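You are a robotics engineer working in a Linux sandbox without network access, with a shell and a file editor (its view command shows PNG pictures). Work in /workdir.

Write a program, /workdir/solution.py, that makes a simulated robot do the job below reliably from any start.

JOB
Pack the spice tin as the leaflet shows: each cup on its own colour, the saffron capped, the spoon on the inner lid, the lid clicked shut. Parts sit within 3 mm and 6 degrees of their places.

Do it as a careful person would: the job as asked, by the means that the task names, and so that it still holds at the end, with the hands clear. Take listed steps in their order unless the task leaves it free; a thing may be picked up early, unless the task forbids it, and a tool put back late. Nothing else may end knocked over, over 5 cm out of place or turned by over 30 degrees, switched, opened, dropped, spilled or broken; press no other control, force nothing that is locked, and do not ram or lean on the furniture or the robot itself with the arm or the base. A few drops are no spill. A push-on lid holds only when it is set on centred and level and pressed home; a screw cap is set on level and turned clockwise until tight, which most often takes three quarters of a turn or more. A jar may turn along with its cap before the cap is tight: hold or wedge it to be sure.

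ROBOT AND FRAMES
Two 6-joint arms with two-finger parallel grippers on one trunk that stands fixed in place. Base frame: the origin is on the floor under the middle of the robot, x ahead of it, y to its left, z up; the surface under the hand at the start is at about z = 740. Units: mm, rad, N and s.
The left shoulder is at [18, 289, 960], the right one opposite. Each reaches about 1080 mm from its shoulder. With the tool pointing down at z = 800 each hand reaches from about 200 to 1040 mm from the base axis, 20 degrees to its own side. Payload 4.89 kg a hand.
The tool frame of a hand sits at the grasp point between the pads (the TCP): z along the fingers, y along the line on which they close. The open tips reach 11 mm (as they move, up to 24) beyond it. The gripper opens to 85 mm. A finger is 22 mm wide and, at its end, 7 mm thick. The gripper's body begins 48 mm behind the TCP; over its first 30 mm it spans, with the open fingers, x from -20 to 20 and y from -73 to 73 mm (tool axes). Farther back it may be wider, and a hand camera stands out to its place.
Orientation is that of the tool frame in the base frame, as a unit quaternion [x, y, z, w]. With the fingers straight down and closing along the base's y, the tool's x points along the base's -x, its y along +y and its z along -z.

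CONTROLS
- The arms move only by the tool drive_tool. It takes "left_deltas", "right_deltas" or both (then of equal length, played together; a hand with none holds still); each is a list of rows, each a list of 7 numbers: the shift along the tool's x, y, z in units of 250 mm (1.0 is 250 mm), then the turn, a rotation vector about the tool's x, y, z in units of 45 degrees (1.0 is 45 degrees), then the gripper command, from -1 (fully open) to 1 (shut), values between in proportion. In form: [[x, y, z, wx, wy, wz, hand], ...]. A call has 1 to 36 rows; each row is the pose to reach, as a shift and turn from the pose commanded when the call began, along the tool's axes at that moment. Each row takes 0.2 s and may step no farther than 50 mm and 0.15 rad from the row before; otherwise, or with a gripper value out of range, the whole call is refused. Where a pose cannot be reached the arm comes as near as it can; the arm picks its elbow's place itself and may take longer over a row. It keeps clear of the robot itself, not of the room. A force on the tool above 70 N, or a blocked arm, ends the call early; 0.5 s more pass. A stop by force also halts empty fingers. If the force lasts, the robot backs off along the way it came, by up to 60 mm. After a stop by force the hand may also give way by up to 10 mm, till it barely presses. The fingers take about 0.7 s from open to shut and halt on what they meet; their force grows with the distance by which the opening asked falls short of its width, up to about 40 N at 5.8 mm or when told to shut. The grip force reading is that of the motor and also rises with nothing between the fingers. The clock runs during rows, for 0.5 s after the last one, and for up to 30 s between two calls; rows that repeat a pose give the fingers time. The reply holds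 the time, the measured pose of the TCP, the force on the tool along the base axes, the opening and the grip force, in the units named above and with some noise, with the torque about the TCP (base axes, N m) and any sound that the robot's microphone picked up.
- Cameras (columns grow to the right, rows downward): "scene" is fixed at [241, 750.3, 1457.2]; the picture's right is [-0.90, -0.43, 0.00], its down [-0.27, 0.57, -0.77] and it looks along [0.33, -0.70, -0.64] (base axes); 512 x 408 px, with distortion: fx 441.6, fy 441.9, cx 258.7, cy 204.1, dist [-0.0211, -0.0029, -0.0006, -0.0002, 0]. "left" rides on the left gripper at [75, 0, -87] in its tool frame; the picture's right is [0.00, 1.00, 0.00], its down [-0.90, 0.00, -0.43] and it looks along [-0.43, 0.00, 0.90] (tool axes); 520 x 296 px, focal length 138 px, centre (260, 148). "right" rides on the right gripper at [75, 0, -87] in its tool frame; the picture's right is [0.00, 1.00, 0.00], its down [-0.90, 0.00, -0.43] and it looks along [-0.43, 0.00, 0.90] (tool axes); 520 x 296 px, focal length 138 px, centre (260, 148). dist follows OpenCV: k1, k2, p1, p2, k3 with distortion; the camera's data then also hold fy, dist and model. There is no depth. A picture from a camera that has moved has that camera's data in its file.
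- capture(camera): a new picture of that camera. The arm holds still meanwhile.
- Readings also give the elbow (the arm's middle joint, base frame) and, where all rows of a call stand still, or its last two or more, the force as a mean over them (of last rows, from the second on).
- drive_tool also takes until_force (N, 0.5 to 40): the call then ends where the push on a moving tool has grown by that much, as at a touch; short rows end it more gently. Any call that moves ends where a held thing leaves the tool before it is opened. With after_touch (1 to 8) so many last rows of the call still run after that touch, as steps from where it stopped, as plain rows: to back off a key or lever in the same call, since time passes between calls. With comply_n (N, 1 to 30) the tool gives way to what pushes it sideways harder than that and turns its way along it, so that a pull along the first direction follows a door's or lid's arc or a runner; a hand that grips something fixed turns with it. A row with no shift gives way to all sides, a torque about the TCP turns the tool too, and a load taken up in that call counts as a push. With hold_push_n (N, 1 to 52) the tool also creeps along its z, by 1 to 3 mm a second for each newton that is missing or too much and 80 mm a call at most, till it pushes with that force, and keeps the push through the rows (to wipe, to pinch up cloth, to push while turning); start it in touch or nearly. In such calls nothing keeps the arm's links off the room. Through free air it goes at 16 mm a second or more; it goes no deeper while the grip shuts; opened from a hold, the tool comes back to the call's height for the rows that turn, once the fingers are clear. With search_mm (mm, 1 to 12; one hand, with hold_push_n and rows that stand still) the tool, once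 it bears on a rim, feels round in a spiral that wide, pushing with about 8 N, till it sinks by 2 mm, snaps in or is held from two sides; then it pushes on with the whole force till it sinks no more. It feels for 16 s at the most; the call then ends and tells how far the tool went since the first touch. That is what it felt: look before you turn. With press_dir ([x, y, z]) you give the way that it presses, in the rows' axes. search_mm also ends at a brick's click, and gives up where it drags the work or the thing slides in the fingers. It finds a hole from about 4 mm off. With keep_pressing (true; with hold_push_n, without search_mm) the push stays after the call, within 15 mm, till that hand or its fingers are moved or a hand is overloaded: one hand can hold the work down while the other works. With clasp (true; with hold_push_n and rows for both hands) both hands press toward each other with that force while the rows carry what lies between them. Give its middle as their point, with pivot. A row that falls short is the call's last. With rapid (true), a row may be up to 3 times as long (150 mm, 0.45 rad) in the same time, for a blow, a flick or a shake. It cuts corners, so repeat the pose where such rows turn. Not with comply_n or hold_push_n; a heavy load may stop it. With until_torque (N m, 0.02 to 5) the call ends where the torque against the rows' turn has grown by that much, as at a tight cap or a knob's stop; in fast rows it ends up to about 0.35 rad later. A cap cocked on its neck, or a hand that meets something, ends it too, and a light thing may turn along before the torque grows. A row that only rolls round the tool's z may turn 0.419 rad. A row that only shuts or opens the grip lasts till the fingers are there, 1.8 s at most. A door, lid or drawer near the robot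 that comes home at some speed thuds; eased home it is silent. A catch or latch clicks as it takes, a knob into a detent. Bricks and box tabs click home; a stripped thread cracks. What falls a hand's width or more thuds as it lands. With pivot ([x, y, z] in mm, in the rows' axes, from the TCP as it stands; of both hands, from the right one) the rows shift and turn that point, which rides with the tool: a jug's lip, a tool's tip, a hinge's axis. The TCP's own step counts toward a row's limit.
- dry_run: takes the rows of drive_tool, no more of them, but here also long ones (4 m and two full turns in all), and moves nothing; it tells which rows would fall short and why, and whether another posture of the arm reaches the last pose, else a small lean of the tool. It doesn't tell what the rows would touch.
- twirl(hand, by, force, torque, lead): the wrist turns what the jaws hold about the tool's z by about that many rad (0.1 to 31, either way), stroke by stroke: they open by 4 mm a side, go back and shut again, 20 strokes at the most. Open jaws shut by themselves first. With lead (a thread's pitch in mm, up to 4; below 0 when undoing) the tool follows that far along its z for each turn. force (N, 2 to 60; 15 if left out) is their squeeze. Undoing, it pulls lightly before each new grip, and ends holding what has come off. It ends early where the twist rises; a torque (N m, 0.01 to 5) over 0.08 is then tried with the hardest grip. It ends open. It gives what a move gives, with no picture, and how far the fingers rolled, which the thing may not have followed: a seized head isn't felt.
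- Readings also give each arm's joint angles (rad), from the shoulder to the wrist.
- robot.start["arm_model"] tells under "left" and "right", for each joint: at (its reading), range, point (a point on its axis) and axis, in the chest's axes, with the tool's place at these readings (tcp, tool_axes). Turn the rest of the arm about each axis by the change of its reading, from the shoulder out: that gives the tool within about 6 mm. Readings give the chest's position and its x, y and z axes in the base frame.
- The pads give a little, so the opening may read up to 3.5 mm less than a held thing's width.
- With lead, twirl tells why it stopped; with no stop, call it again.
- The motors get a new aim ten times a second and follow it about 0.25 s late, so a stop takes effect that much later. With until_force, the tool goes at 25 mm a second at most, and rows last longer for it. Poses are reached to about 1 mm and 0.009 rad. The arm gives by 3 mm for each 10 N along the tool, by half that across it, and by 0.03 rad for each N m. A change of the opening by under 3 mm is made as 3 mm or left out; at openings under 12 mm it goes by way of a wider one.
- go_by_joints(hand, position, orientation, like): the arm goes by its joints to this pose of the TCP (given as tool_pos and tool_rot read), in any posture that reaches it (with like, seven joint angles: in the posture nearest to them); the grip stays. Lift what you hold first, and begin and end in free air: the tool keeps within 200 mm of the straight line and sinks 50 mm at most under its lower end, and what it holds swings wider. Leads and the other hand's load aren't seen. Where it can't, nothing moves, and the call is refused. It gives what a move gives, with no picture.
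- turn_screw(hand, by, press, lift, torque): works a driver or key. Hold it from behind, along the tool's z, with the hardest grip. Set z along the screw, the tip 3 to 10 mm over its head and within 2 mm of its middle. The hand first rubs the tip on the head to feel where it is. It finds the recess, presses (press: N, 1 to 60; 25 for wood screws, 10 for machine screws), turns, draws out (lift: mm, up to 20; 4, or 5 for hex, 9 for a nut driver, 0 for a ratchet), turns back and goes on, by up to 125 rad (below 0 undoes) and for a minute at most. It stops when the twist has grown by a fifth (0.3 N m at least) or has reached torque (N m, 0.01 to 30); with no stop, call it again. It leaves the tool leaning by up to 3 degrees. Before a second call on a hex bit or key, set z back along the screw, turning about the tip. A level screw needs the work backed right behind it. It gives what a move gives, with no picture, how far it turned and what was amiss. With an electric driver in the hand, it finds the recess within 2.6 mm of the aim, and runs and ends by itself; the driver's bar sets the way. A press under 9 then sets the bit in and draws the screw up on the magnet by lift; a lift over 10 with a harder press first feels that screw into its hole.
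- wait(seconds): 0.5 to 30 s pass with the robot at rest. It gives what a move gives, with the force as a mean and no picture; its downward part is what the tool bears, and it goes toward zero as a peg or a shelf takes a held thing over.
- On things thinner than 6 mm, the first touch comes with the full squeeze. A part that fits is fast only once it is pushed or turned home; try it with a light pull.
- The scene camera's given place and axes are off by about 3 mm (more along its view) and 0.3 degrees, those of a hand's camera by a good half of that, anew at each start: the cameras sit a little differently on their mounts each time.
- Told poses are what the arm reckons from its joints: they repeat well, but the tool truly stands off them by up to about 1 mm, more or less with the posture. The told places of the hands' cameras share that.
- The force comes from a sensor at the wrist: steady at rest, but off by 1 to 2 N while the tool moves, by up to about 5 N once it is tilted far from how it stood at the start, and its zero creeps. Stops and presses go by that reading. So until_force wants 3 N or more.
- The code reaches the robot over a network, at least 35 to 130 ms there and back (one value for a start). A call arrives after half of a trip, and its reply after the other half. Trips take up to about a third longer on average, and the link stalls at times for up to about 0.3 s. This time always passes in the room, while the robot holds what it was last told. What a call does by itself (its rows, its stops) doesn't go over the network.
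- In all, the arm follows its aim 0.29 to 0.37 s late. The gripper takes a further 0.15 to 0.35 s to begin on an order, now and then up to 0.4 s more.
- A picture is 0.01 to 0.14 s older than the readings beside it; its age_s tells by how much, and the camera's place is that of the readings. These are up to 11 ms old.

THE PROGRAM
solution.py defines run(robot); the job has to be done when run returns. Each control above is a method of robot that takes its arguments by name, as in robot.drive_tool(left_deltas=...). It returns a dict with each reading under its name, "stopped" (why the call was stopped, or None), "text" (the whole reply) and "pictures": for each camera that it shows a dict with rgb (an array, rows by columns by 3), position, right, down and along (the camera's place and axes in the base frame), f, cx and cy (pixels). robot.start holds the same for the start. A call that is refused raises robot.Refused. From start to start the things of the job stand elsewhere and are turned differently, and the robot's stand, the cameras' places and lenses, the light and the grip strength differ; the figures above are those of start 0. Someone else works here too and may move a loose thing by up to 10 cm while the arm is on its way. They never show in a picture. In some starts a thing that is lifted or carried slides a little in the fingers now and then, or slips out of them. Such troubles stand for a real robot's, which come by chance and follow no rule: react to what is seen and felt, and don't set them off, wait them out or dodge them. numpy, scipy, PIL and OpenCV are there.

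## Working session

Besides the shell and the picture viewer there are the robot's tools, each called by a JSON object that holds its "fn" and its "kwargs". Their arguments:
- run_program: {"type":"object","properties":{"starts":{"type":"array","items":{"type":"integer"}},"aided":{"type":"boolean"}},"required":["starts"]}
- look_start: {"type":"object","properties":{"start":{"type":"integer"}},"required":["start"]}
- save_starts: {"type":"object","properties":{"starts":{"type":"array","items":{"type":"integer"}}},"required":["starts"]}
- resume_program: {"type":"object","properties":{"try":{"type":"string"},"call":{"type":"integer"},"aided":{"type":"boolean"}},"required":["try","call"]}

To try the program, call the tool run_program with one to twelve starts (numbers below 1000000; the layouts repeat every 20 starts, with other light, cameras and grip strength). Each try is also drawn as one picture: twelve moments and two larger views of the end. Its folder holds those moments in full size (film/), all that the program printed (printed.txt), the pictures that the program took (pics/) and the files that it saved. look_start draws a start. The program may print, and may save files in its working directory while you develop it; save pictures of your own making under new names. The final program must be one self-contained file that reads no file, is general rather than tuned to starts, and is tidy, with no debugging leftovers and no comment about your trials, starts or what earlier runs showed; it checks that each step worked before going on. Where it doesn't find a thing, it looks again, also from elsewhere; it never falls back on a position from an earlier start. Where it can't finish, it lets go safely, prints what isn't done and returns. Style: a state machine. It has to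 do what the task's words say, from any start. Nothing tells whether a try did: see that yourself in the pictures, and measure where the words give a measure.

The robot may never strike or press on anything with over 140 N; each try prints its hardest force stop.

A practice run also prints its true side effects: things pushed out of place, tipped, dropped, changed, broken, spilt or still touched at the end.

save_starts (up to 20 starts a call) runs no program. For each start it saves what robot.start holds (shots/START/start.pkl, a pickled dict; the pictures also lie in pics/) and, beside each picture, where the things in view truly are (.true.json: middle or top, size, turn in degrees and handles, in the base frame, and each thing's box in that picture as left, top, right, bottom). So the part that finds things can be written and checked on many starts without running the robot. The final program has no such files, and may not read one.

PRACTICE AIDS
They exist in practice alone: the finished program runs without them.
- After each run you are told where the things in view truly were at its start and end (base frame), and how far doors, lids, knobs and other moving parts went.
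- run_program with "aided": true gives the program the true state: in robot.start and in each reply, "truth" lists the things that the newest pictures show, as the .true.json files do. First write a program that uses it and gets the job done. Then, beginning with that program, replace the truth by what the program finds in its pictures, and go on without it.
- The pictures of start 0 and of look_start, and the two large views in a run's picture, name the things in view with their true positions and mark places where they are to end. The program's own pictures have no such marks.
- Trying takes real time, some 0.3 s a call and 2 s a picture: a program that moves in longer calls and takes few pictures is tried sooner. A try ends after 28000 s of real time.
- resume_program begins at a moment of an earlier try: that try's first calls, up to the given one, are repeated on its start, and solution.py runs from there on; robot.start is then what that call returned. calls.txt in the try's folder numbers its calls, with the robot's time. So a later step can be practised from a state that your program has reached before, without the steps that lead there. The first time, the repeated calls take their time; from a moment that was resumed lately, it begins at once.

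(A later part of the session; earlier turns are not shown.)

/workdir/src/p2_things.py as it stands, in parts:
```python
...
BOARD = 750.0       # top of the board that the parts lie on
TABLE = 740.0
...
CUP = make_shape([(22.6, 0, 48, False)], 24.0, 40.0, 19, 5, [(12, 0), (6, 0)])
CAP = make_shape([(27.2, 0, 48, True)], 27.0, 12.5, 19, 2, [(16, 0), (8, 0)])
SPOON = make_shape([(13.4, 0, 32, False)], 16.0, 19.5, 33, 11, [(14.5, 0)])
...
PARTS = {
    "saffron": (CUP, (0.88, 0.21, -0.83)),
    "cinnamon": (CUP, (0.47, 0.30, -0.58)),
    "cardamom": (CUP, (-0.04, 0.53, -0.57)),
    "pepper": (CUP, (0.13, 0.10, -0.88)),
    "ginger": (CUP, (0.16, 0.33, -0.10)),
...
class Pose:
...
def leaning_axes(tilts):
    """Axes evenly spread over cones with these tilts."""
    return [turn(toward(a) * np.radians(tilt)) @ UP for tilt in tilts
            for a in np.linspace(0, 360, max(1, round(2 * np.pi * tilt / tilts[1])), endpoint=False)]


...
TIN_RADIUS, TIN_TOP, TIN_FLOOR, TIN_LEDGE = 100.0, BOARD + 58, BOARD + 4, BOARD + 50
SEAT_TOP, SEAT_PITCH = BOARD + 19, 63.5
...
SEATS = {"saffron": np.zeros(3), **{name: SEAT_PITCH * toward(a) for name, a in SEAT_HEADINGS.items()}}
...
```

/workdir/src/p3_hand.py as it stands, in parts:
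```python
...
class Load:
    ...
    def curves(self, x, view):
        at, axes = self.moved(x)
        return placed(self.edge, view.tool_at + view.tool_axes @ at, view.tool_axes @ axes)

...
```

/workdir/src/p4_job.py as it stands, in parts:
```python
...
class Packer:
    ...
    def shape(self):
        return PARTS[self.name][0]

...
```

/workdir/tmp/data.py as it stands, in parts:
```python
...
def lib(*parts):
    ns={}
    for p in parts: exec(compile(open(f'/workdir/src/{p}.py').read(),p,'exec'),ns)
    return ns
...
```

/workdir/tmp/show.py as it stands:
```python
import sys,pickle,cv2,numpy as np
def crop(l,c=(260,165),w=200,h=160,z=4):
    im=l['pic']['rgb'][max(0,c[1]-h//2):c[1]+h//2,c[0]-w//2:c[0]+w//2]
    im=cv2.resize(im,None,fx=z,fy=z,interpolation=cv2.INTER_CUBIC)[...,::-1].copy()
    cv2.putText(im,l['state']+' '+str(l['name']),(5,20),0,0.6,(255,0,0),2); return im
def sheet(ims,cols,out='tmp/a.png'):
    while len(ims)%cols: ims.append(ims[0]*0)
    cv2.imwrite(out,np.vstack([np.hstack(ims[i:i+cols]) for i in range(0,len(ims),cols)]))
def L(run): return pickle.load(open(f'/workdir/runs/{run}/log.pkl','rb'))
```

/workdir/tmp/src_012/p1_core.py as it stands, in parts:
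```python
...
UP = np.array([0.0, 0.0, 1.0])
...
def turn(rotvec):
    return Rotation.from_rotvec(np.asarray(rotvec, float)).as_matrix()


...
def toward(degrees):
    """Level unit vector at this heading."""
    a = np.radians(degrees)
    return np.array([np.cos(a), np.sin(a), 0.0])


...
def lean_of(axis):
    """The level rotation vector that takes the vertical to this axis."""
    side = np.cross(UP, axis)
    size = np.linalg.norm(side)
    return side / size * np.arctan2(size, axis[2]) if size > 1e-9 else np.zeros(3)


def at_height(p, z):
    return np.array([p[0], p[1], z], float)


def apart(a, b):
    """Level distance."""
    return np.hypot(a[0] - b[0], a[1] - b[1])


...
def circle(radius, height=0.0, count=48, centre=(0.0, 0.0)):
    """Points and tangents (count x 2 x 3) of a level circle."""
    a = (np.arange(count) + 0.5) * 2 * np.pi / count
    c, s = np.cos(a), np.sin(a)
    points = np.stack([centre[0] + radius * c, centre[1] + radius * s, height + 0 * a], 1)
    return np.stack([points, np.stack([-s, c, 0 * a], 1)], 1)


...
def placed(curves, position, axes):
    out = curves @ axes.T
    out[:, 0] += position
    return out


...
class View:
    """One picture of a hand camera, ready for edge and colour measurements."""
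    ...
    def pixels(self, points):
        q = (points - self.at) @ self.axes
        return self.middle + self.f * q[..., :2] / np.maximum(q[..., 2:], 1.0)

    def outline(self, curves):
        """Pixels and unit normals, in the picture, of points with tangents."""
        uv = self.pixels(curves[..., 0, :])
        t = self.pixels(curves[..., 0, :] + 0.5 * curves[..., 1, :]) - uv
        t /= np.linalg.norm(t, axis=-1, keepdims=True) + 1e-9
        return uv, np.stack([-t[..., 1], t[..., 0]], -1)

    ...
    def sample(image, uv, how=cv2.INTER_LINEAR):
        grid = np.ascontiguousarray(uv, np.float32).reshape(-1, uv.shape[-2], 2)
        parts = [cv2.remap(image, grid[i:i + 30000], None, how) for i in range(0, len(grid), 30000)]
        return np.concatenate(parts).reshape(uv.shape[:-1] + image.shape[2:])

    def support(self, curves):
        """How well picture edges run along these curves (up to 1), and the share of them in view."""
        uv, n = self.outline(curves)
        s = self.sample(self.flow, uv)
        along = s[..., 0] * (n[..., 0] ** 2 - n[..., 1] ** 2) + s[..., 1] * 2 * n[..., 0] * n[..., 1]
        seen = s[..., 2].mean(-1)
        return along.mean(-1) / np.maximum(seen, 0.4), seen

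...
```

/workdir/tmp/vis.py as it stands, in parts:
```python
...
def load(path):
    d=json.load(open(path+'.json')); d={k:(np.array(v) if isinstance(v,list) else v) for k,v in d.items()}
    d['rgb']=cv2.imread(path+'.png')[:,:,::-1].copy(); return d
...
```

View /workdir/tmp/a.png

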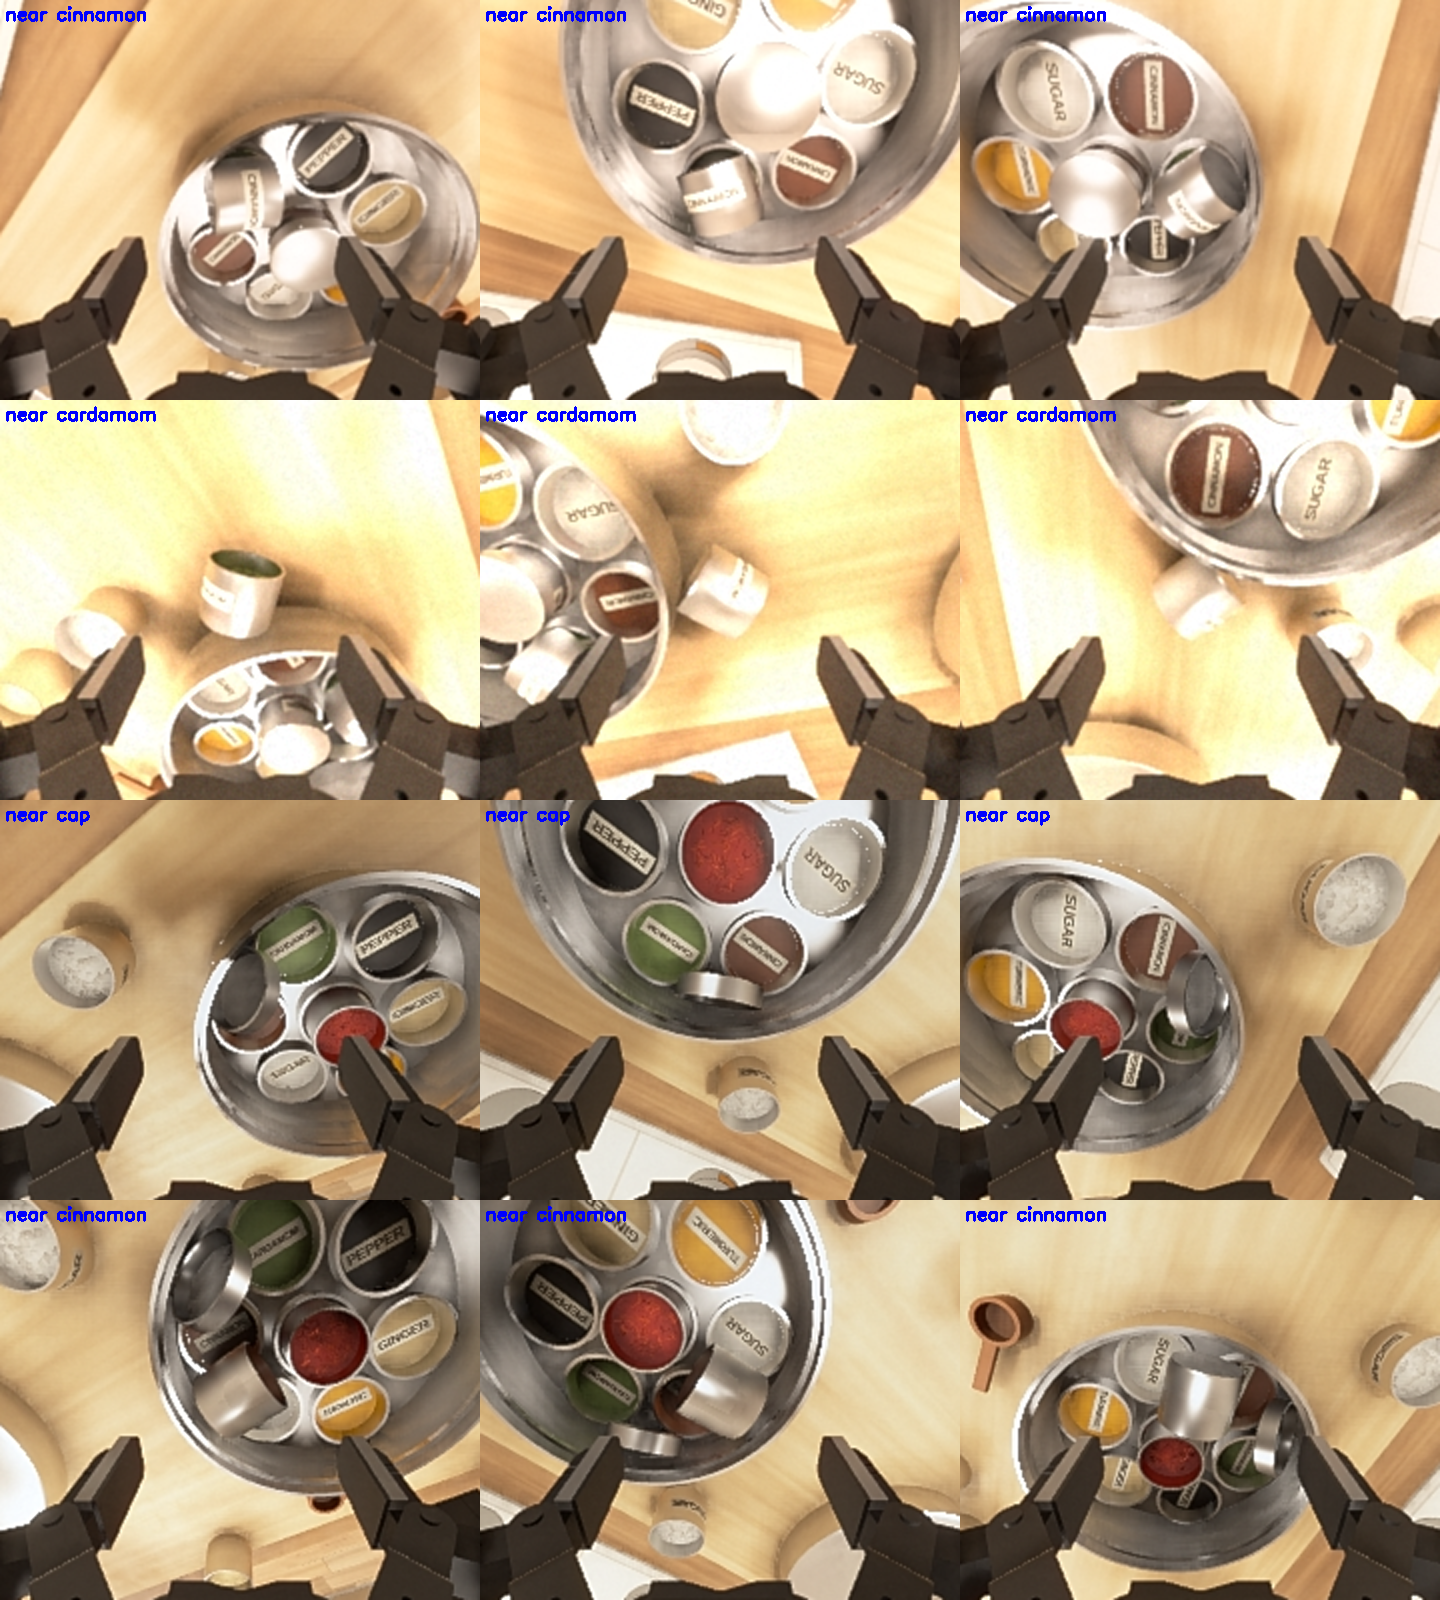

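```bash
cd /workdir && cat > tmp/fallset.py <<'E'
"""builds tmp/fall.pkl: cases of fallen small parts with three views each"""
import sys,glob,pickle,re; sys.path.insert(0,'tmp')
import numpy as np
N={'cap': 'small cup lid', 'spoon': 'spice spoon', 'inner lid': 'flat inner lid', 'lid': 'spice tin lid'}
cases=[]
for f in sorted(glob.glob('runs/01[4-9]_start*/log.pkl')+glob.glob('runs/02*_start*/log.pkl')):
    L=pickle.load(open(f,'rb')); run=f.split('/')[1]
    i=0; seen=set()
    while i<len(L)-2:
        l=L[i]
        if l['state'] in('far','near','locate') and all(L[i+k]['state']==l['state'] and L[i+k]['name']==l['name'] and np.linalg.norm(L[i+k]['at']-l['at'])<3 for k in (1,2)):
            n=l['name']; t=L[i+2]['truth'].get(N.get(n,n+' cup'))
            if t is not None:
                c=np.array(t['centre']); tin=l['tin'][0]
                odd=t['tilt']>36 or np.hypot(*(c-tin)[:2])<110 or l['state']!='locate'
                key=(n,tuple(np.round(c/5)),tuple(np.round(l['at']/20)))
                if odd and key not in seen and np.hypot(*(c-l['at'])[:2])<125:
                    seen.add(key); cases.append(dict(run=run,i=i,name=n,t=t,logs=[{k:v for k,v in x.items() if k!='truth'} for x in L[i:i+3]],truth=L[i+2]['truth']))
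            i+=3
        else: i+=1
pickle.dump(cases,open('tmp/fall.pkl','wb'))
from collections import Counter
print(len(cases),Counter((c['name'] if c['name'] in N else 'cup',c['logs'][0]['state']) for c in cases))
for k,c in enumerate(cases):
    if c['logs'][0]['state']=='locate' and 'lid' not in c['name']: print(k,c['run'],c['i'],c['name'],c['t']['centre'],c['t']['tilt'],round(np.hypot(*(np.array(c['t']['centre'])-c['logs'][0]['at'])[:2])))
E
python3 tmp/fallset.py
```

```text
116 Counter({('cup', 'near'): 29, ('cup', 'far'): 28, ('cup', 'locate'): 14, ('cap', 'locate'): 13, ('inner lid', 'far'): 6, ('inner lid', 'near'): 6, ('lid', 'far'): 5, ('lid', 'near'): 5, ('spoon', 'far'): 3, ('spoon', 'near'): 3, ('spoon', 'locate'): 2, ('cap', 'far'): 1, ('cap', 'near'): 1})
0 014_start11 22 saffron [589.0, -41.0, 774.0] 0 2
1 014_start11 25 saffron [589.0, -41.0, 774.0] 0 2
2 014_start11 50 cinnamon [560.0, -91.0, 783.0] 62 123
3 014_start11 53 cinnamon [560.0, -91.0, 783.0] 62 10
4 014_start11 67 cinnamon [560.0, -91.0, 783.0] 62 61
5 014_start11 73 cinnamon [560.0, -91.0, 783.0] 62 122
6 014_start11 85 cinnamon [560.0, -91.0, 783.0] 62 117
7 014_start11 105 cinnamon [560.0, -91.0, 783.0] 62 60
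8 014_start11 111 cinnamon [560.0, -91.0, 783.0] 62 10
9 014_start18 39 cap [709.0, -54.0, 790.0] 40 24
10 014_start18 42 cap [709.0, -54.0, 790.0] 40 2
11 014_start18 73 cardamom [658.0, 17.0, 783.0] 85 111
12 014_start18 87 cardamom [658.0, 17.0, 783.0] 85 67
13 014_start18 90 cardamom [658.0, 17.0, 783.0] 85 65
14 014_start6 39 cap [810.0, 1.0, 756.0] 180 108
15 014_start6 42 cap [810.0, 1.0, 756.0] 180 2
16 014_start6 49 cap [829.0, -65.0, 756.0] 180 70
17 014_start6 55 cap [829.0, -65.0, 756.0] 180 2
18 014_start6 64 cap [626.0, -41.0, 756.0] 180 1
19 014_start6 73 cap [786.0, -21.0, 756.0] 180 1
20 015_start47 39 cap [702.0, -140.0, 756.0] 180 108
21 015_start47 42 cap [702.0, -140.0, 756.0] 180 122
22 015_start47 72 cap [702.0, -140.0, 756.0] 180 0
23 015_start47 81 cap [706.0, -148.0, 756.0] 180 2
24 015_start47 90 cap [665.0, -181.0, 756.0] 180 2
25 015_start48 113 spoon [640.0, -110.0, 813.0] 0 21
26 015_start48 137 spoon [640.0, -110.0, 813.0] 0 21
27 015_start58 64 pepper [689.0, -101.0, 792.0] 84 31
28 015_start58 79 pepper [689.0, -101.0, 792.0] 84 61
```

```bash
cd /workdir && cat > tmp/drum.py <<'E'
import sys,pickle,time; sys.path.insert(0,'tmp')
from data import lib
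globals().update(lib('p0_head','p1_core','p2_things'))
np.set_printoptions(precision=1,suppress=True,linewidth=200)
def unit(v): return v/(np.linalg.norm(v,axis=-1,keepdims=True)+1e-6)
def drum_outline(view, shape, middles, axes, n=4):
    """points+tangents(N,P,2,3), tangent length = length of the piece"""
    R,H=np.float32(shape.radius),np.float32(shape.height)
    ray=view.at.astype(np.float32)-middles
    up=(ray*axes).sum(-1,keepdims=True)
    a=np.where(up<0,-axes,axes); side=ray-up*axes
    d=np.linalg.norm(side,axis=-1,keepdims=True); u=side/(d+1e-6); v=np.cross(a,u)
    front=np.arccos(np.minimum(R/(d+1e-6),1))
    near=np.where(np.abs(up)>H/2,np.float32(np.pi),front)
    def spread(k): return ((np.arange(k,dtype=np.float32)+0.5)*2/k-1)
    out=[]
    for span,k,z in ((near,4*n,H/2),(front,2*n,-H/2)):
        th=(span*spread(k))[...,None]; c,s=np.cos(th),np.sin(th)
        out.append(np.stack([(middles+z*a)[:,None]+R*(c*u[:,None]+s*v[:,None]),(R*2*span/k)[...,None]*(c*v[:,None]-s*u[:,None])],2))
    for sg in (1,-1):
        p=(middles+R*(np.cos(front)*u+sg*np.sin(front)*v))[:,None]+(H/2*spread(n))[:,None]*a[:,None]
        out.append(np.stack([p,np.broadcast_to((a*H/n*(d>R))[:,None],p.shape)],2))
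    return np.concatenate(out,1)
def px(view,p):
    q=(p-view.at.astype(np.float32))@view.axes.astype(np.float32)
    return view.middle.astype(np.float32)+np.float32(view.f)*q[...,:2]/np.maximum(q[...,2:],1)
def dsupport(view,flow,curves):
    uv=px(view,curves[...,0,:]); t=(px(view,curves[...,0,:]+0.05*curves[...,1,:])-uv)*20
    l=np.sqrt(t[...,0]**2+t[...,1]**2)+1e-6
    s=view.sample(flow,uv)
    along=(s[...,0]*(t[...,1]**2-t[...,0]**2)-s[...,1]*2*t[...,0]*t[...,1])/l
    tot=l.sum(-1); seen=(s[...,2]*l).sum(-1)/tot
    return along.sum(-1)/tot,seen
def score(views,flows,shape,m,a,n):
    out=[]
    for i in range(0,len(m),20000):
        mm,aa=m[i:i+20000].astype(np.float32),a[i:i+20000].astype(np.float32)
        r=[dsupport(v,f,drum_outline(v,shape,mm,aa,n)) for v,f in zip(views,flows)]
        s=np.array([x[0] for x in r]); w=np.array([x[1] for x in r])
        out.append(s.sum(0)/np.maximum(w.sum(0),0.75*len(views)))
    return np.concatenate(out)
def blurred(views,s): return [cv2.GaussianBlur(v.flow,(0,0),s) if s else v.flow for v in views]
def refine(views,shape,m,a,rng,sched):
    for blur,step,n,keep in sched:
        fl=blurred(views,blur); K=24
        mm=m[:,None]+rng.normal(size=(len(m),K,3))*step; aa=unit(a[:,None]+rng.normal(size=(len(m),K,3))*step/22)
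        mm[:,0],aa[:,0]=m,a
        s=score(views,fl,shape,mm.reshape(-1,3),aa.reshape(-1,3),n).reshape(len(m),K)
        b=s.argmax(1); i=np.arange(len(m)); m,a,s=mm[i,b],aa[i,b],s[i,b]
        o=np.argsort(-s)[:keep]; m,a,s=m[o],a[o],s[o]
    return m,a,s
SCHED=[(1.5,2.5,3,600)]*2+[(1,2,3,300)]*2+[(0,1.5,4,150)]*3+[(0,0.8,6,100)]*3+[(0,0.4,8,100)]*3
def search(views,shape,middle,reach):
    rng=np.random.default_rng(0)
    span=np.arange(-reach,reach+.1,6.); zs=np.arange(BOARD+shape.height/2-6,BOARD+76,6.)
    grid=np.stack(np.meshgrid(middle[0]+span,middle[1]+span,zs,indexing='ij'),-1); P=grid.reshape(-1,3)
    axes=np.array(leaning_axes((0,23,46,68))+[toward(x) for x in range(0,180,22)])
    fl=blurred(views,2.0)
    S=np.array([score(views,fl,shape,P,np.broadcast_to(x,P.shape),2) for x in axes])
    best=S.max(0); o=np.argsort(-best)[:1200]
    return refine(views,shape,P[o],axes[S.argmax(0)[o]],rng,SCHED)
def truefit(views,shape,t):
    rng=np.random.default_rng(0); c=np.array(t['centre'],float)
    if shape is SPOON: c=c
    a=np.array([turn(toward(x)*np.radians(t['tilt']))@UP for x in range(0,360,6)])
    s=score(views,blurred(views,0.7),shape,np.broadcast_to(c,a.shape),a,6); o=np.argsort(-s)[:5]
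    m,a,s=refine(views,shape,np.tile(c,(5,1)),a[o],rng,[(0,0.4,8,5)]*6)
    return m[0],a[0],s[0]
def views_of(c): return [View(l['pic'],l['gap'],l['mount']) for l in c['logs']]
if __name__=='__main__':
    C=pickle.load(open('tmp/fall.pkl','rb'))
    sel=[int(x) for x in sys.argv[1].split(',')] if len(sys.argv)>1 else range(len(C))
    for k in sel:
        c=C[k]; shape=PARTS[c['name']][0]
        if shape not in (CUP,CAP): continue
        V=views_of(c); t0=time.time()
        tm,ta,ts=truefit(V,shape,c['t'])
        m,a,s=search(V,shape,c['logs'][0]['at'],120)
        d=np.linalg.norm(m-c['t']['centre'],axis=1); hit=np.flatnonzero(d<6)
        dist=[]
        for i in range(len(m)):
            if all(np.linalg.norm(m[i]-m[j])>12 for j in dist): dist.append(i)
        print(k,c['run'],c['name'],c['logs'][0]['state'],'tilt',c['t']['tilt'],'off %.0f'%apart(tm,c['logs'][0]['at']),'true %.2f'%ts,tm-c['t']['centre'],'found',('%.2f'%s[hit[0]] if len(hit) else None),'|',[('%.2f'%s[i],*m[i].round().tolist(),round(float(np.degrees(np.arccos(abs(a[i][2])))))) for i in dist[:3] if d[i]>=6],'%.0fs'%(time.time()-t0),flush=True)
E
timeout 550 python3 tmp/drum.py 3,4,10,12,15,22,27,28,29,30,31,32,37,38 | cut -c1-230
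```

```text
3 014_start11 cinnamon locate tilt 62 off 10 true 0.57 [-0.2 -0.1 -0.5] found 0.57 | [('0.67', 524.0, -39.0, 753.0, 8), ('0.62', 623.0, -94.0, 750.0, 5), ('0.59', 449.0, -130.0, 769.0, 10)] 8s
4 014_start11 cinnamon locate tilt 62 off 59 true 0.53 [ 1.8  1.  -1.2] found None | [('0.71', 625.0, -94.0, 751.0, 5), ('0.69', 628.0, 18.0, 752.0, 14), ('0.64', 559.0, 18.0, 752.0, 8)] 7s
10 014_start18 cap locate tilt 40 off 0 true 0.55 [-1.1  1.9 -1. ] found None | [('0.81', 724.0, 17.0, 766.0, 11), ('0.78', 625.0, -39.0, 762.0, 1)] 9s
12 014_start18 cardamom locate tilt 85 off 66 true 0.63 [ 1.1  0.3 -0.5] found None | [('0.78', 723.0, 19.0, 774.0, 4)] 9s
15 014_start6 cap locate tilt 180 off 1 true 0.70 [-0.8  1.1  1. ] found 0.71 | [('0.62', 721.0, 55.0, 764.0, 10)] 9s
22 015_start47 cap locate tilt 180 off 0 true 0.64 [0.3 0.1 0.1] found 0.64 | [('0.68', 590.0, -37.0, 778.0, 29), ('0.58', 592.0, -39.0, 764.0, 32)] 8s
27 015_start58 pepper locate tilt 84 off 31 true 0.57 [ 0.2 -1.   0.3] found None | [('0.73', 754.0, -42.0, 772.0, 1), ('0.73', 620.0, -38.0, 757.0, 28), ('0.72', 719.0, 18.0, 774.0, 14)] 7s
28 015_start58 pepper locate tilt 84 off 61 true 0.58 [-0.2 -0.4  1.1] found None | [('0.81', 622.0, -38.0, 758.0, 23), ('0.76', 723.0, 15.0, 775.0, 6)] 7s
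29 017_start60 pepper near tilt 92 off 61 true 0.42 [ 0.5  0.6 -0.9] found None | [('0.63', 835.0, 158.0, 769.0, 2), ('0.56', 723.0, 69.0, 755.0, 15), ('0.55', 758.0, 10.0, 760.0, 13)] 7s
30 017_start60 ginger far tilt 90 off 26 true 0.48 [-0.9  1.5  0.6] found None | [('0.70', 684.0, 164.0, 770.0, 5), ('0.64', 628.0, 10.0, 752.0, 7), ('0.61', 696.0, 171.0, 766.0, 41)] 7s
31 017_start60 ginger near tilt 90 off 2 true 0.56 [-0.4  1.2 -1.1] found 0.56 | [('0.62', 628.0, 7.0, 753.0, 16), ('0.51', 626.0, 10.0, 773.0, 27)] 7s
32 017_start60 turmeric far tilt 90 off 28 true 0.46 [-1.  -0.3  0.1] found None | [('0.71', 629.0, 12.0, 751.0, 12), ('0.64', 727.0, -44.0, 748.0, 17), ('0.60', 626.0, 10.0, 763.0, 22)] 6s
37 017_start61 cinnamon near tilt 105 off 1 true 0.50 [ 0.4  0.1 -0.6] found None | [('0.70', 723.0, -45.0, 752.0, 3), ('0.67', 722.0, 65.0, 751.0, 1), ('0.61', 624.0, 9.0, 757.0, 19)] 6s
38 017_start61 cardamom far tilt 89 off 53 true 0.39 [-2.2  0.3 -1.5] found None | [('0.76', 723.0, 60.0, 753.0, 24), ('0.72', 623.0, 7.0, 752.0, 19), ('0.68', 658.0, 61.0, 751.0, 17)] 6s
```

```bash
cd /workdir && cat > tmp/drum2.py <<'E'
import sys; sys.path.insert(0,'tmp')
from drum import *
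import drum
from types import SimpleNamespace as NS
HOMEZ={'cap':TIN_FLOOR+42.5}
def known(c):
    l=c['logs'][0]; tin=Pose(l['tin'][0],UP,l['tin'][1]); out=[]
    tr=c['truth']
    tin.at=at_height(tr['spice tin']['centre'],TIN_TOP) if l['state']!='locate' else tin.at
    parts=[]
    for n,at in l['packed'].items():
        sh=PARTS[n][0]; parts.append((sh,tin.at+at-UP*sh.height/2,UP))
    for n,(at,ax,yaw) in l['loose'].items():
        if n==c['name']: continue
        sh=PARTS[n][0]
        t=tr.get({'cap':'small cup lid'}.get(n,n+' cup'))
        if t is not None and t['tilt']>36:
            m,a,s=truefit(views_of(c),sh,t); parts.append((sh,m,a))
        else: parts.append((sh,at-ax*sh.height/2,ax))
    return tin,parts
def mask(view,tin,parts,name):
    cur=[]
    for sh,m,a in parts:
        cur.append(drum_outline(view,sh,m[None],a[None],int(sh.radius*2))[0])
        if sh is CUP and a[2]>0.8: cur.append(placed(circle(23,12,200),m,turn(lean_of(a))))
    for r,z in ((100,TIN_TOP),(97,TIN_TOP),(96,TIN_LEDGE),(97,TIN_FLOOR)): cur.append(placed(circle(r,z,700),tin.at*(1,1,0),np.eye(3)))
    for s in SEATS.values():
        for r,z in ((26.3,SEAT_TOP),(25,TIN_FLOOR+1),(27.5,TIN_FLOOR)): cur.append(placed(circle(r,z,200,s),tin.at*(1,1,0),tin.axes))
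    cur=np.concatenate(cur); cur[:,1]=unit(cur[:,1])
    uv,n=view.outline(cur); ij=np.round(uv).astype(int); h,w=view.clear.shape
    ok=(ij[:,0]>=0)&(ij[:,0]<w)&(ij[:,1]>=0)&(ij[:,1]<h); ij,n=ij[ok],n[ok]
    K=np.zeros((h,w,2),np.float32); K[ij[:,1],ij[:,0]]=np.stack([n[:,0]**2-n[:,1]**2,2*n[:,0]*n[:,1]],1)
    K=cv2.GaussianBlur(K,(0,0),1.3)*GAIN; size=np.linalg.norm(K,axis=-1,keepdims=True); K/=np.maximum(size,1)
    f=view.flow[...,:2]; f-=np.maximum((f*K).sum(-1,keepdims=True),0)*K
GAIN=5
def possible(shape,m,a,tin,parts):
    sn=np.sqrt(np.maximum(1-a[...,2]**2,0))
    low=m[...,2]-shape.height/2*np.abs(a[...,2])-shape.radius*sn
    r=np.hypot(m[...,0]-tin.at[0],m[...,1]-tin.at[1])
    ok=low>np.where(r<100,TIN_FLOOR-3,TABLE-3)
    ok&=(np.abs(r-98)>min(shape.radius,shape.height/2)-2)|(m[...,2]>TIN_TOP)
    for sh,pm,pa in parts:
        d=m-pm; z=np.abs(d@pa); rr=np.sqrt(np.maximum((d*d).sum(-1)-z*z,0))
        gap=np.hypot(np.maximum(z-sh.height/2,0),np.maximum(rr-sh.radius,0))
        ok&=gap>(min(shape.radius,shape.height/2)-4 if shape is CUP else -1 if sh is CUP and apart(pm,tin.at)<5 else 2)
    return ok
def score2(views,flows,shape,m,a,n):
    ok=possible(shape,m,a,*CTX); s=np.full(len(m),-1.,np.float32)
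    if ok.any(): s[ok]=_score(views,flows,shape,m[ok],a[ok],n)
    return s
_score=drum.score
if __name__=='__main__':
    C=pickle.load(open('tmp/fall.pkl','rb'))
    sel=[int(x) for x in sys.argv[1].split(',')] if len(sys.argv)>1 else range(len(C))
    for k in sel:
        c=C[k]; shape=PARTS[c['name']][0]
        if shape not in (CUP,CAP): continue
        V=views_of(c); t0=time.time(); drum.score=_score
        CTX=known(c); tm,ta,ts=truefit(V,shape,c['t'])
        for v in V: mask(v,*CTX,c['name'])
        ts2=_score(V,blurred(V,0),shape,tm[None],ta[None],8)[0]
        drum.score=score2
        m,a,s=search(V,shape,c['logs'][0]['at'],120)
        d=np.linalg.norm(m-c['t']['centre'],axis=1); hit=np.flatnonzero(d<6)
        dist=[]
        for i in range(len(m)):
            if all(np.linalg.norm(m[i]-m[j])>12 for j in dist): dist.append(i)
        print(k,c['run'][4:],c['name'],c['logs'][0]['state'],'tilt',c['t']['tilt'],'off %.0f'%apart(tm,c['logs'][0]['at']),'true %.2f %.2f'%(ts,ts2),'found',('%.2f'%s[hit[0]] if len(hit) else None),'|',[('%.2f'%s[i],*(m[i]-CTX[0].at*(1,1,0)).round().tolist(),round(float(np.degrees(np.arccos(abs(a[i][2])))))) for i in dist[:3] if d[i]>=6],'%.0fs'%(time.time()-t0),flush=True)
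E
timeout 550 python3 tmp/drum2.py 3,4,10,12,15,22,27,28,29,30,31,32,37,38 | cut -c1-230
```

```text
3 start11 cinnamon locate tilt 62 off 10 true 0.57 0.37 found 0.40 | [('0.30', -26.0, -48.0, 796.0, 50), ('0.28', 69.0, -1.0, 786.0, 50)] 6s
4 start11 cinnamon locate tilt 62 off 59 true 0.53 0.37 found 0.37 | [('0.30', -24.0, -36.0, 796.0, 50), ('0.27', -24.0, -40.0, 784.0, 3)] 5s
10 start18 cap locate tilt 40 off 0 true 0.55 0.39 found 0.40 | [('0.38', 35.0, 55.0, 779.0, 80), ('0.33', -76.0, 45.0, 782.0, 77)] 6s
12 start18 cardamom locate tilt 85 off 66 true 0.63 0.42 found 0.43 | [('0.32', -36.0, 52.0, 793.0, 78), ('0.31', -17.0, 58.0, 790.0, 61)] 5s
15 start6 cap locate tilt 180 off 1 true 0.70 0.70 found 0.71 | [] 7s
22 start47 cap locate tilt 180 off 0 true 0.64 0.64 found 0.64 | [('0.42', 198.0, -61.0, 792.0, 68), ('0.41', 3.0, -3.0, 783.0, 20)] 7s
27 start58 pepper locate tilt 84 off 31 true 0.57 0.53 found 0.53 | [('0.41', 3.0, -58.0, 807.0, 66), ('0.40', -0.0, -61.0, 773.0, 5)] 6s
28 start58 pepper locate tilt 84 off 61 true 0.58 0.56 found 0.56 | [('0.49', 5.0, -66.0, 782.0, 84), ('0.44', 1.0, -61.0, 805.0, 69)] 5s
29 start60 pepper near tilt 92 off 61 true 0.42 0.42 found None | [('0.46', 228.0, 9.0, 788.0, 9), ('0.39', 235.0, 7.0, 771.0, 40), ('0.36', 236.0, -6.0, 760.0, 5)] 7s
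30 start60 ginger far tilt 90 off 26 true 0.48 0.45 found None | [('0.67', -6.0, 154.0, 771.0, 7), ('0.62', 4.0, 160.0, 769.0, 41)] 7s
31 start60 ginger near tilt 90 off 2 true 0.56 0.56 found 0.56 | [('0.35', 1.0, 158.0, 762.0, 12), ('0.33', -115.0, 72.0, 786.0, 86)] 7s
32 start60 turmeric far tilt 90 off 28 true 0.46 0.43 found 0.43 | [('0.31', -108.0, -76.0, 786.0, 67)] 7s
37 start61 cinnamon near tilt 105 off 1 true 0.50 0.40 found 0.41 | [('0.31', 148.0, 59.0, 811.0, 49), ('0.30', 146.0, 47.0, 815.0, 50)] 6s
38 start61 cardamom far tilt 89 off 53 true 0.39 0.37 found 0.37 | [('0.29', 25.0, 56.0, 805.0, 30), ('0.29', 38.0, 57.0, 784.0, 82)] 6s
```

```bash
cd /workdir && cat > tmp/s2.py <<'E'
import sys; sys.path.insert(0,'tmp')
from drum import *
from show import sheet
C=pickle.load(open('tmp/fall.pkl','rb'))
def cr(v,at,r=36,z=4):
    u=v.pixels(np.array(at,float)); M=np.array([[z,0,r*z-z*u[0]],[0,z,r*z-z*u[1]]]); return cv2.warpAffine(v.rgb,M,(2*r*z,2*r*z),flags=cv2.INTER_CUBIC).clip(0,255).astype(np.uint8)[...,::-1].copy()
ims=[]
ks=[15,17,22,23]+[k for k,c in enumerate(C) if c['name']=='sugar' and c['logs'][0]['state']=='near'][:4]+[k for k,c in enumerate(C) if c['name']=='ginger' and c['logs'][0]['state']=='near'][:2]
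for k in ks:
    for v in views_of(C[k]): ims.append(cr(v,C[k]['t']['centre'],z=3))
for run in ('014_start6','015_start47'):
    L=pickle.load(open(f'runs/{run}/log.pkl','rb')); i=[i for i,l in enumerate(L) if l['name']=='cap' and l['state']=='locate'][0]
    for l in L[i:i+3]: ims.append(cr(View(l['pic'],85,l['mount']),l['truth']['small cup lid']['centre'],z=3))
sheet(ims,6)
E
python3 tmp/s2.py
```

```text
(no output)
```

View /workdir/tmp/a.png

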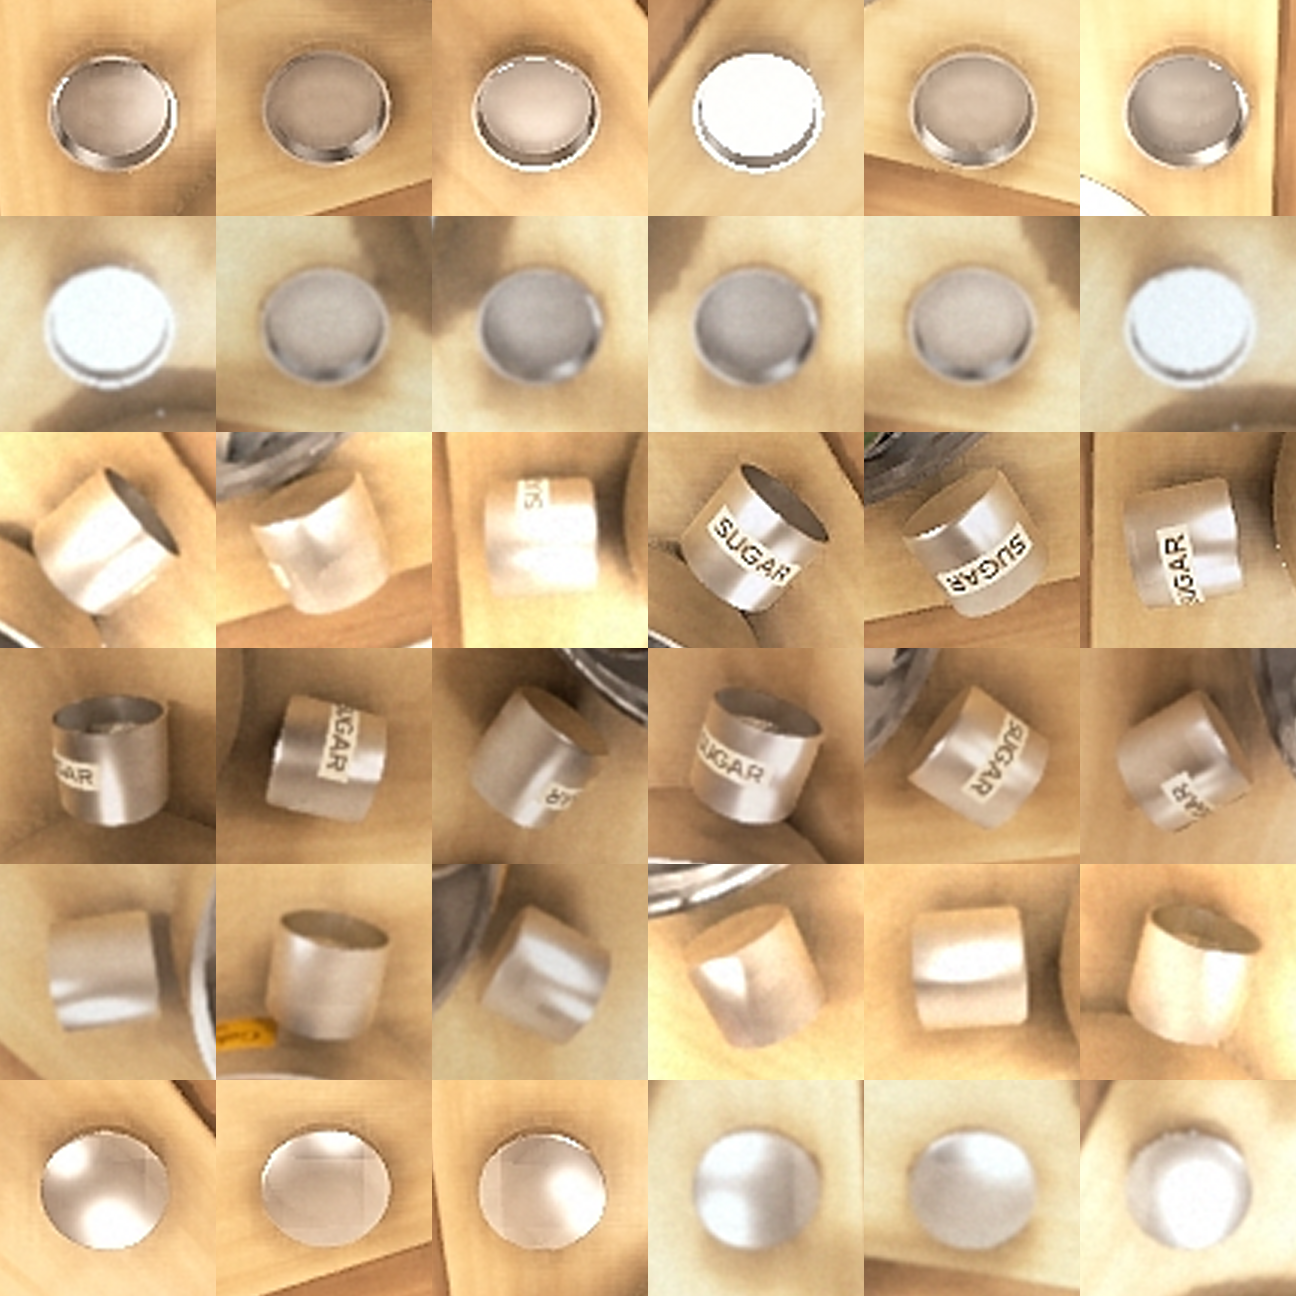

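```bash
cd /workdir && cat > tmp/hol.py <<'E'
import sys,glob; sys.path.insert(0,'tmp')
from drum import *
def arc(views,R,depth,at,axis,margin=3):
    floor=placed(circle(R-2,-depth,64),at,turn(lean_of(axis))); tot=w=0
    for v in views:
        ray=v.at-floor[:,0]; th=floor[:,0]+ray*(depth/np.maximum(ray@axis,1e-3))[:,None]
        vis=np.linalg.norm(th-at,axis=1)<R-margin-1
        if vis.sum()>2:
            s,seen=v.support(floor[vis]); k=vis.mean()*seen; tot+=k*s; w+=k
    return tot/(w+1e-6),w
if __name__=='__main__':
    res={}
    for f in sorted(glob.glob('runs/015_*/log.pkl')):
        L=pickle.load(open(f,'rb'))
        for i,l in enumerate(L):
            if l['state']=='pick' and L[i-1]['state']=='locate' and PARTS[l['name']][0] in (CUP,CAP,SPOON):
                at,ax,yaw=l['loose'][l['name']]; sh=PARTS[l['name']][0]; n=l['name']
                if n=='cap' and l['truth']['small cup lid']['tilt']>90: n='flipped'
                V=[View(x['pic'],85,x['mount']) for x in L[i-3:i]]
                res.setdefault(n,[]).append([arc(V,sh.radius,d,at,ax)[0] for d in range(4,21,2)])
    np.set_printoptions(precision=2)
    print('depth',list(range(4,21,2)))
    for n,r in res.items(): r=np.array(r); print(n,len(r),'\n  min',r.min(0),'\n  med',np.median(r,0),'\n  max',r.max(0))
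E
python3 tmp/hol.py
```

```text
depth [4, 6, 8, 10, 12, 14, 16, 18, 20]
saffron 13 
  min [0.82 0.56 0.47 0.36 0.31 0.26 0.23 0.2  0.19] 
  med [0.91 0.72 0.57 0.49 0.37 0.32 0.27 0.25 0.26] 
  max [0.94 0.86 0.68 0.64 0.63 0.53 0.45 0.39 0.38]
cap 12 
  min [ 0.1  -0.   -0.06 -0.12 -0.13 -0.15 -0.15 -0.15 -0.16] 
  med [ 0.17  0.05 -0.01 -0.02 -0.02 -0.03 -0.03 -0.04 -0.04] 
  max [0.33 0.22 0.16 0.14 0.13 0.12 0.1  0.08 0.07]
cinnamon 11 
  min [0.79 0.52 0.32 0.28 0.25 0.22 0.19 0.19 0.19] 
  med [0.88 0.7  0.49 0.5  0.5  0.46 0.38 0.3  0.26] 
  max [0.94 0.84 0.68 0.72 0.73 0.67 0.56 0.45 0.44]
cardamom 11 
  min [0.74 0.42 0.33 0.23 0.21 0.21 0.18 0.16 0.18] 
  med [0.86 0.64 0.44 0.39 0.33 0.29 0.27 0.27 0.29] 
  max [0.93 0.82 0.59 0.42 0.4  0.35 0.35 0.39 0.42]
pepper 11 
  min [0.83 0.67 0.44 0.41 0.41 0.35 0.25 0.13 0.05] 
  med [0.93 0.81 0.67 0.61 0.59 0.51 0.39 0.27 0.22] 
  max [0.95 0.88 0.72 0.74 0.72 0.64 0.51 0.4  0.32]
ginger 10 
  min [0.52 0.31 0.25 0.23 0.22 0.2  0.22 0.26 0.31] 
  med [0.67 0.44 0.33 0.33 0.34 0.35 0.36 0.38 0.39] 
  max [0.73 0.49 0.44 0.48 0.45 0.45 0.42 0.47 0.51]
turmeric 17 
  min [0.67 0.49 0.36 0.34 0.33 0.31 0.32 0.27 0.27] 
  med [0.84 0.73 0.65 0.69 0.64 0.58 0.5  0.44 0.4 ] 
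  max [0.9  0.76 0.74 0.72 0.7  0.64 0.53 0.5  0.54]
sugar 9 
  min [0.46 0.31 0.25 0.28 0.27 0.27 0.28 0.31 0.35] 
  med [0.55 0.38 0.3  0.32 0.31 0.31 0.35 0.39 0.42] 
  max [0.6  0.44 0.4  0.47 0.5  0.49 0.49 0.49 0.5 ]
spoon 10 
  min [0.67 0.47 0.44 0.47 0.44 0.3  0.16 0.07 0.01] 
  med [0.94 0.89 0.8  0.67 0.52 0.41 0.3  0.21 0.15] 
  max [0.95 0.91 0.84 0.75 0.63 0.56 0.48 0.36 0.21]
flipped 8 
  min [0.46 0.39 0.32 0.28 0.22 0.17 0.19 0.21 0.15] 
  med [0.49 0.41 0.44 0.46 0.49 0.51 0.52 0.49 0.43] 
  max [0.55 0.45 0.44 0.49 0.51 0.53 0.53 0.5  0.45]
```

```bash
cd /workdir && cat tmp/probe.py; ls runs | tail -12; cut -c1-400 runs/016_*/printed.txt | head -20; cat runs/015_start48/debug.txt | sed -n '/== spoon/,$p' | cut -c1-200 | head -50
```

```text
def run(robot):
    h = Hand(robot, 'right'); l = Hand(robot, 'left')
    print(h.at, h.yaw, l.at)
    def dry(h, poses):
        axes = tool_axes(h.yaw, h.lean)
        rows = [[*((at - h.aim) @ axes / 250).tolist(), *(Rotation.from_matrix(axes.T @ tool_axes(yaw, lean)).as_rotvec() * 4 / np.pi).tolist(), -1] for at, yaw, lean in poses]
        r = robot.dry_run(**{h.name + '_deltas': rows}); return r
    lean = np.radians([-1.7, -18, 0]); at = np.array([326.1, -232.9, 785.9]); ax = turn(lean) @ UP
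    for yaw in (80, 40, 0, -80):
        r = dry(h, [(at + 45 * ax, yaw, lean), (at, yaw, lean)])
        print(yaw, {k: v for k, v in r.items() if k != 'pictures'})
015_start51
015_start52
015_start53
015_start55
015_start58
016_start53
017_start60
017_start61
017_start62
017_start69
017_start72
017_start77
[ 327.2 -232.2  836.3] 120.82278489522065 [400.9 480.4 980.3]
80 {'stopped': None, 'text': "right hand would fall short: row 2 (row 2: the arm would meet the robot's body; short by 44.0 mm and 0.0 rad; no clear posture reaches the last pose from here; it does with the tool turned by [-0.209, -0.157, -0.07] rad about the base axes)", 'right hand would fall short': "row 2 (row 2: the arm would meet the robot's body; short by 44.0 mm and 0.0 rad; no clear postu
40 {'stopped': None, 'text': "right hand would fall short: row 2 (row 2: the arm would meet the robot's body; short by 44.0 mm and 0.0 rad; no clear posture reaches the last pose from here; it does with the tool turned by [-0.192, -0.175, -0.052] rad about the base axes)", 'right hand would fall short': "row 2 (row 2: the arm would meet the robot's body; short by 44.0 mm and 0.0 rad; no clear post
0 {'stopped': None, 'text': "right hand would fall short: row 2 (row 2: the arm would meet the robot's body; short by 44.0 mm and 0.0 rad; no clear posture reaches the last pose from here; it does with the tool turned by [-0.244, 0.0, -0.087] rad about the base axes)", 'right hand would fall short': "row 2 (row 2: the arm would meet the robot's body; short by 44.0 mm and 0.0 rad; no clear posture 
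-80 {'stopped': None, 'text': 'right hand would fall short: row 1, 2 (row 1: joint 6 at its end (1 is at the shoulder); short by 8.0 mm and 1.484 rad; no clear posture reaches the last pose from here; it does with the tool turned by [-0.035, 0.262, -0.017] rad about the base axes)', 'right hand would fall short': 'row 1, 2 (row 1: joint 6 at its end (1 is at the shoulder); short by 8.0 mm and 1.48
== spoon (right) call 346 t=623 pic 101
    located [469.2  -2.6 770.9] tilt 0.0 yaw 141.3 sc 0.76 TRUE [468.3  -2.9 760. ] tilt 0 yaw 140.0 z [750.0, 769.0]
    grip w 10 at [-27.3  21.9  16.5] yaw -39 lean [0. 0. 0.] open 26
    lift call 361 t=645.6
    ! call 370 [ 640.8 -124.6  840.8] F [-0.2 -0.6  0.8] Tq [ 70. -10. -10.] gap 10.0 t 661.6 stopped in row 11 (right hand): the force on the tool changed by as mu []
    fit [641.4 -90.3 822.3] tilt 1.0 yaw -90.8 sc 0.75 d [ 1.2  0.2 -0.2] TRUE [640. -90. 813.] tilt 0 yaw -90.0 z [803.0, 822.0]
lid: the spoon is no longer in its place
== spoon (right) call 392 t=703 pic 113
    fallen pic 113 [641.9 -89.6 822.6] tilt 0.2 yaw 268.4 sc 0.83 TRUE [640. -90. 813.] tilt 0 yaw -90.0 z [803.0, 822.0]
lid: the spoon is no longer in its place
== spoon (right) call 411 t=750 pic 119
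    fallen pic 119 [641.6 -89.6 822.7] tilt 1.7 yaw 268.8 sc 0.83 TRUE [640. -90. 813.] tilt 0 yaw -90.0 z [803.0, 822.0]
lid: the spoon is no longer in its place
== spoon (right) call 430 t=797 pic 125
    fallen pic 125 [641.6 -90.  822.3] tilt 1.5 yaw 268.7 sc 0.84 TRUE [640. -90. 813.] tilt 0 yaw -90.0 z [803.0, 822.0]
lid: the spoon is no longer in its place
== spoon (right) call 449 t=844 pic 131
    fallen pic 131 [641.8 -89.5 823.1] tilt 2.1 yaw 268.6 sc 0.84 TRUE [640. -90. 813.] tilt 0 yaw -90.0 z [803.0, 822.0]
lid: the spoon is no longer in its place
== spoon (right) call 468 t=892 pic 137
    fallen pic 137 [641.6 -89.4 822.4] tilt 1.0 yaw 268.4 sc 0.84 TRUE [640. -90. 813.] tilt 0 yaw -90.0 z [803.0, 822.0]
lid: the spoon is no longer in its place
== spoon (right) call 487 t=939 pic 143
    fallen pic 143 [641.8 -89.3 822.8] tilt 0.6 yaw 268.4 sc 0.83 TRUE [640. -90. 813.] tilt 0 yaw -90.0 z [803.0, 822.0]
lid: the spoon is no longer in its place
== spoon (right) call 506 t=986 pic 149
    fallen pic 149 [641.8 -89.6 822.7] tilt 0.8 yaw 268.5 sc 0.85 TRUE [640. -90. 813.] tilt 0 yaw -90.0 z [803.0, 822.0]
== lid (left) call 520 t=1024 pic 155
    located [711.7 214.8 781.6] tilt 0.0 yaw -1.4 sc 0.76 TRUE [712. 214. 779.] tilt 0 yaw 166.0 z [750.0, 808.0]
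    grip w 30 at [ 0.  0. 30.] yaw -1 lean [0. 0. 0.] open 52
    lift call 533 t=1047.3
    ! call 541 [639.9 -89.1 858.8] F [ 0.1  0.  -0.3] Tq [-110.  -30.   10.] gap 29.6 t 1063.1 stopped in row 20 (left hand): the force on the tool changed by as muc []
    press (14,) [640.  -89.2 858.6] F [-0.3  0.1 11.8] Tq [-100.  -50.    0.]
    press (22,) [640.4 -89.4 858.5] F [-1.1  0.6 19.2] Tq [-30.  20. -10.]
    ! call 544 [640.8 -89.6 852.8] F [-5.1  2.8 30.1] Tq [130.  50. -20.] gap 29.6 t 1070.4  ['heard: snap']
    press (32,) [640.8 -89.6 852.8] F [-5.1  2.8 30.1] Tq [130.  50. -20.]
    fit [639.9 -89.2 827.2] tilt 0.4 yaw -90.8 sc 0.70 d [ 0.5 -0.4 -0.8] TRUE [640. -90. 825.] tilt 0 yaw 168.0 z [796.0, 854.0]
The tin is packed and shut.
```

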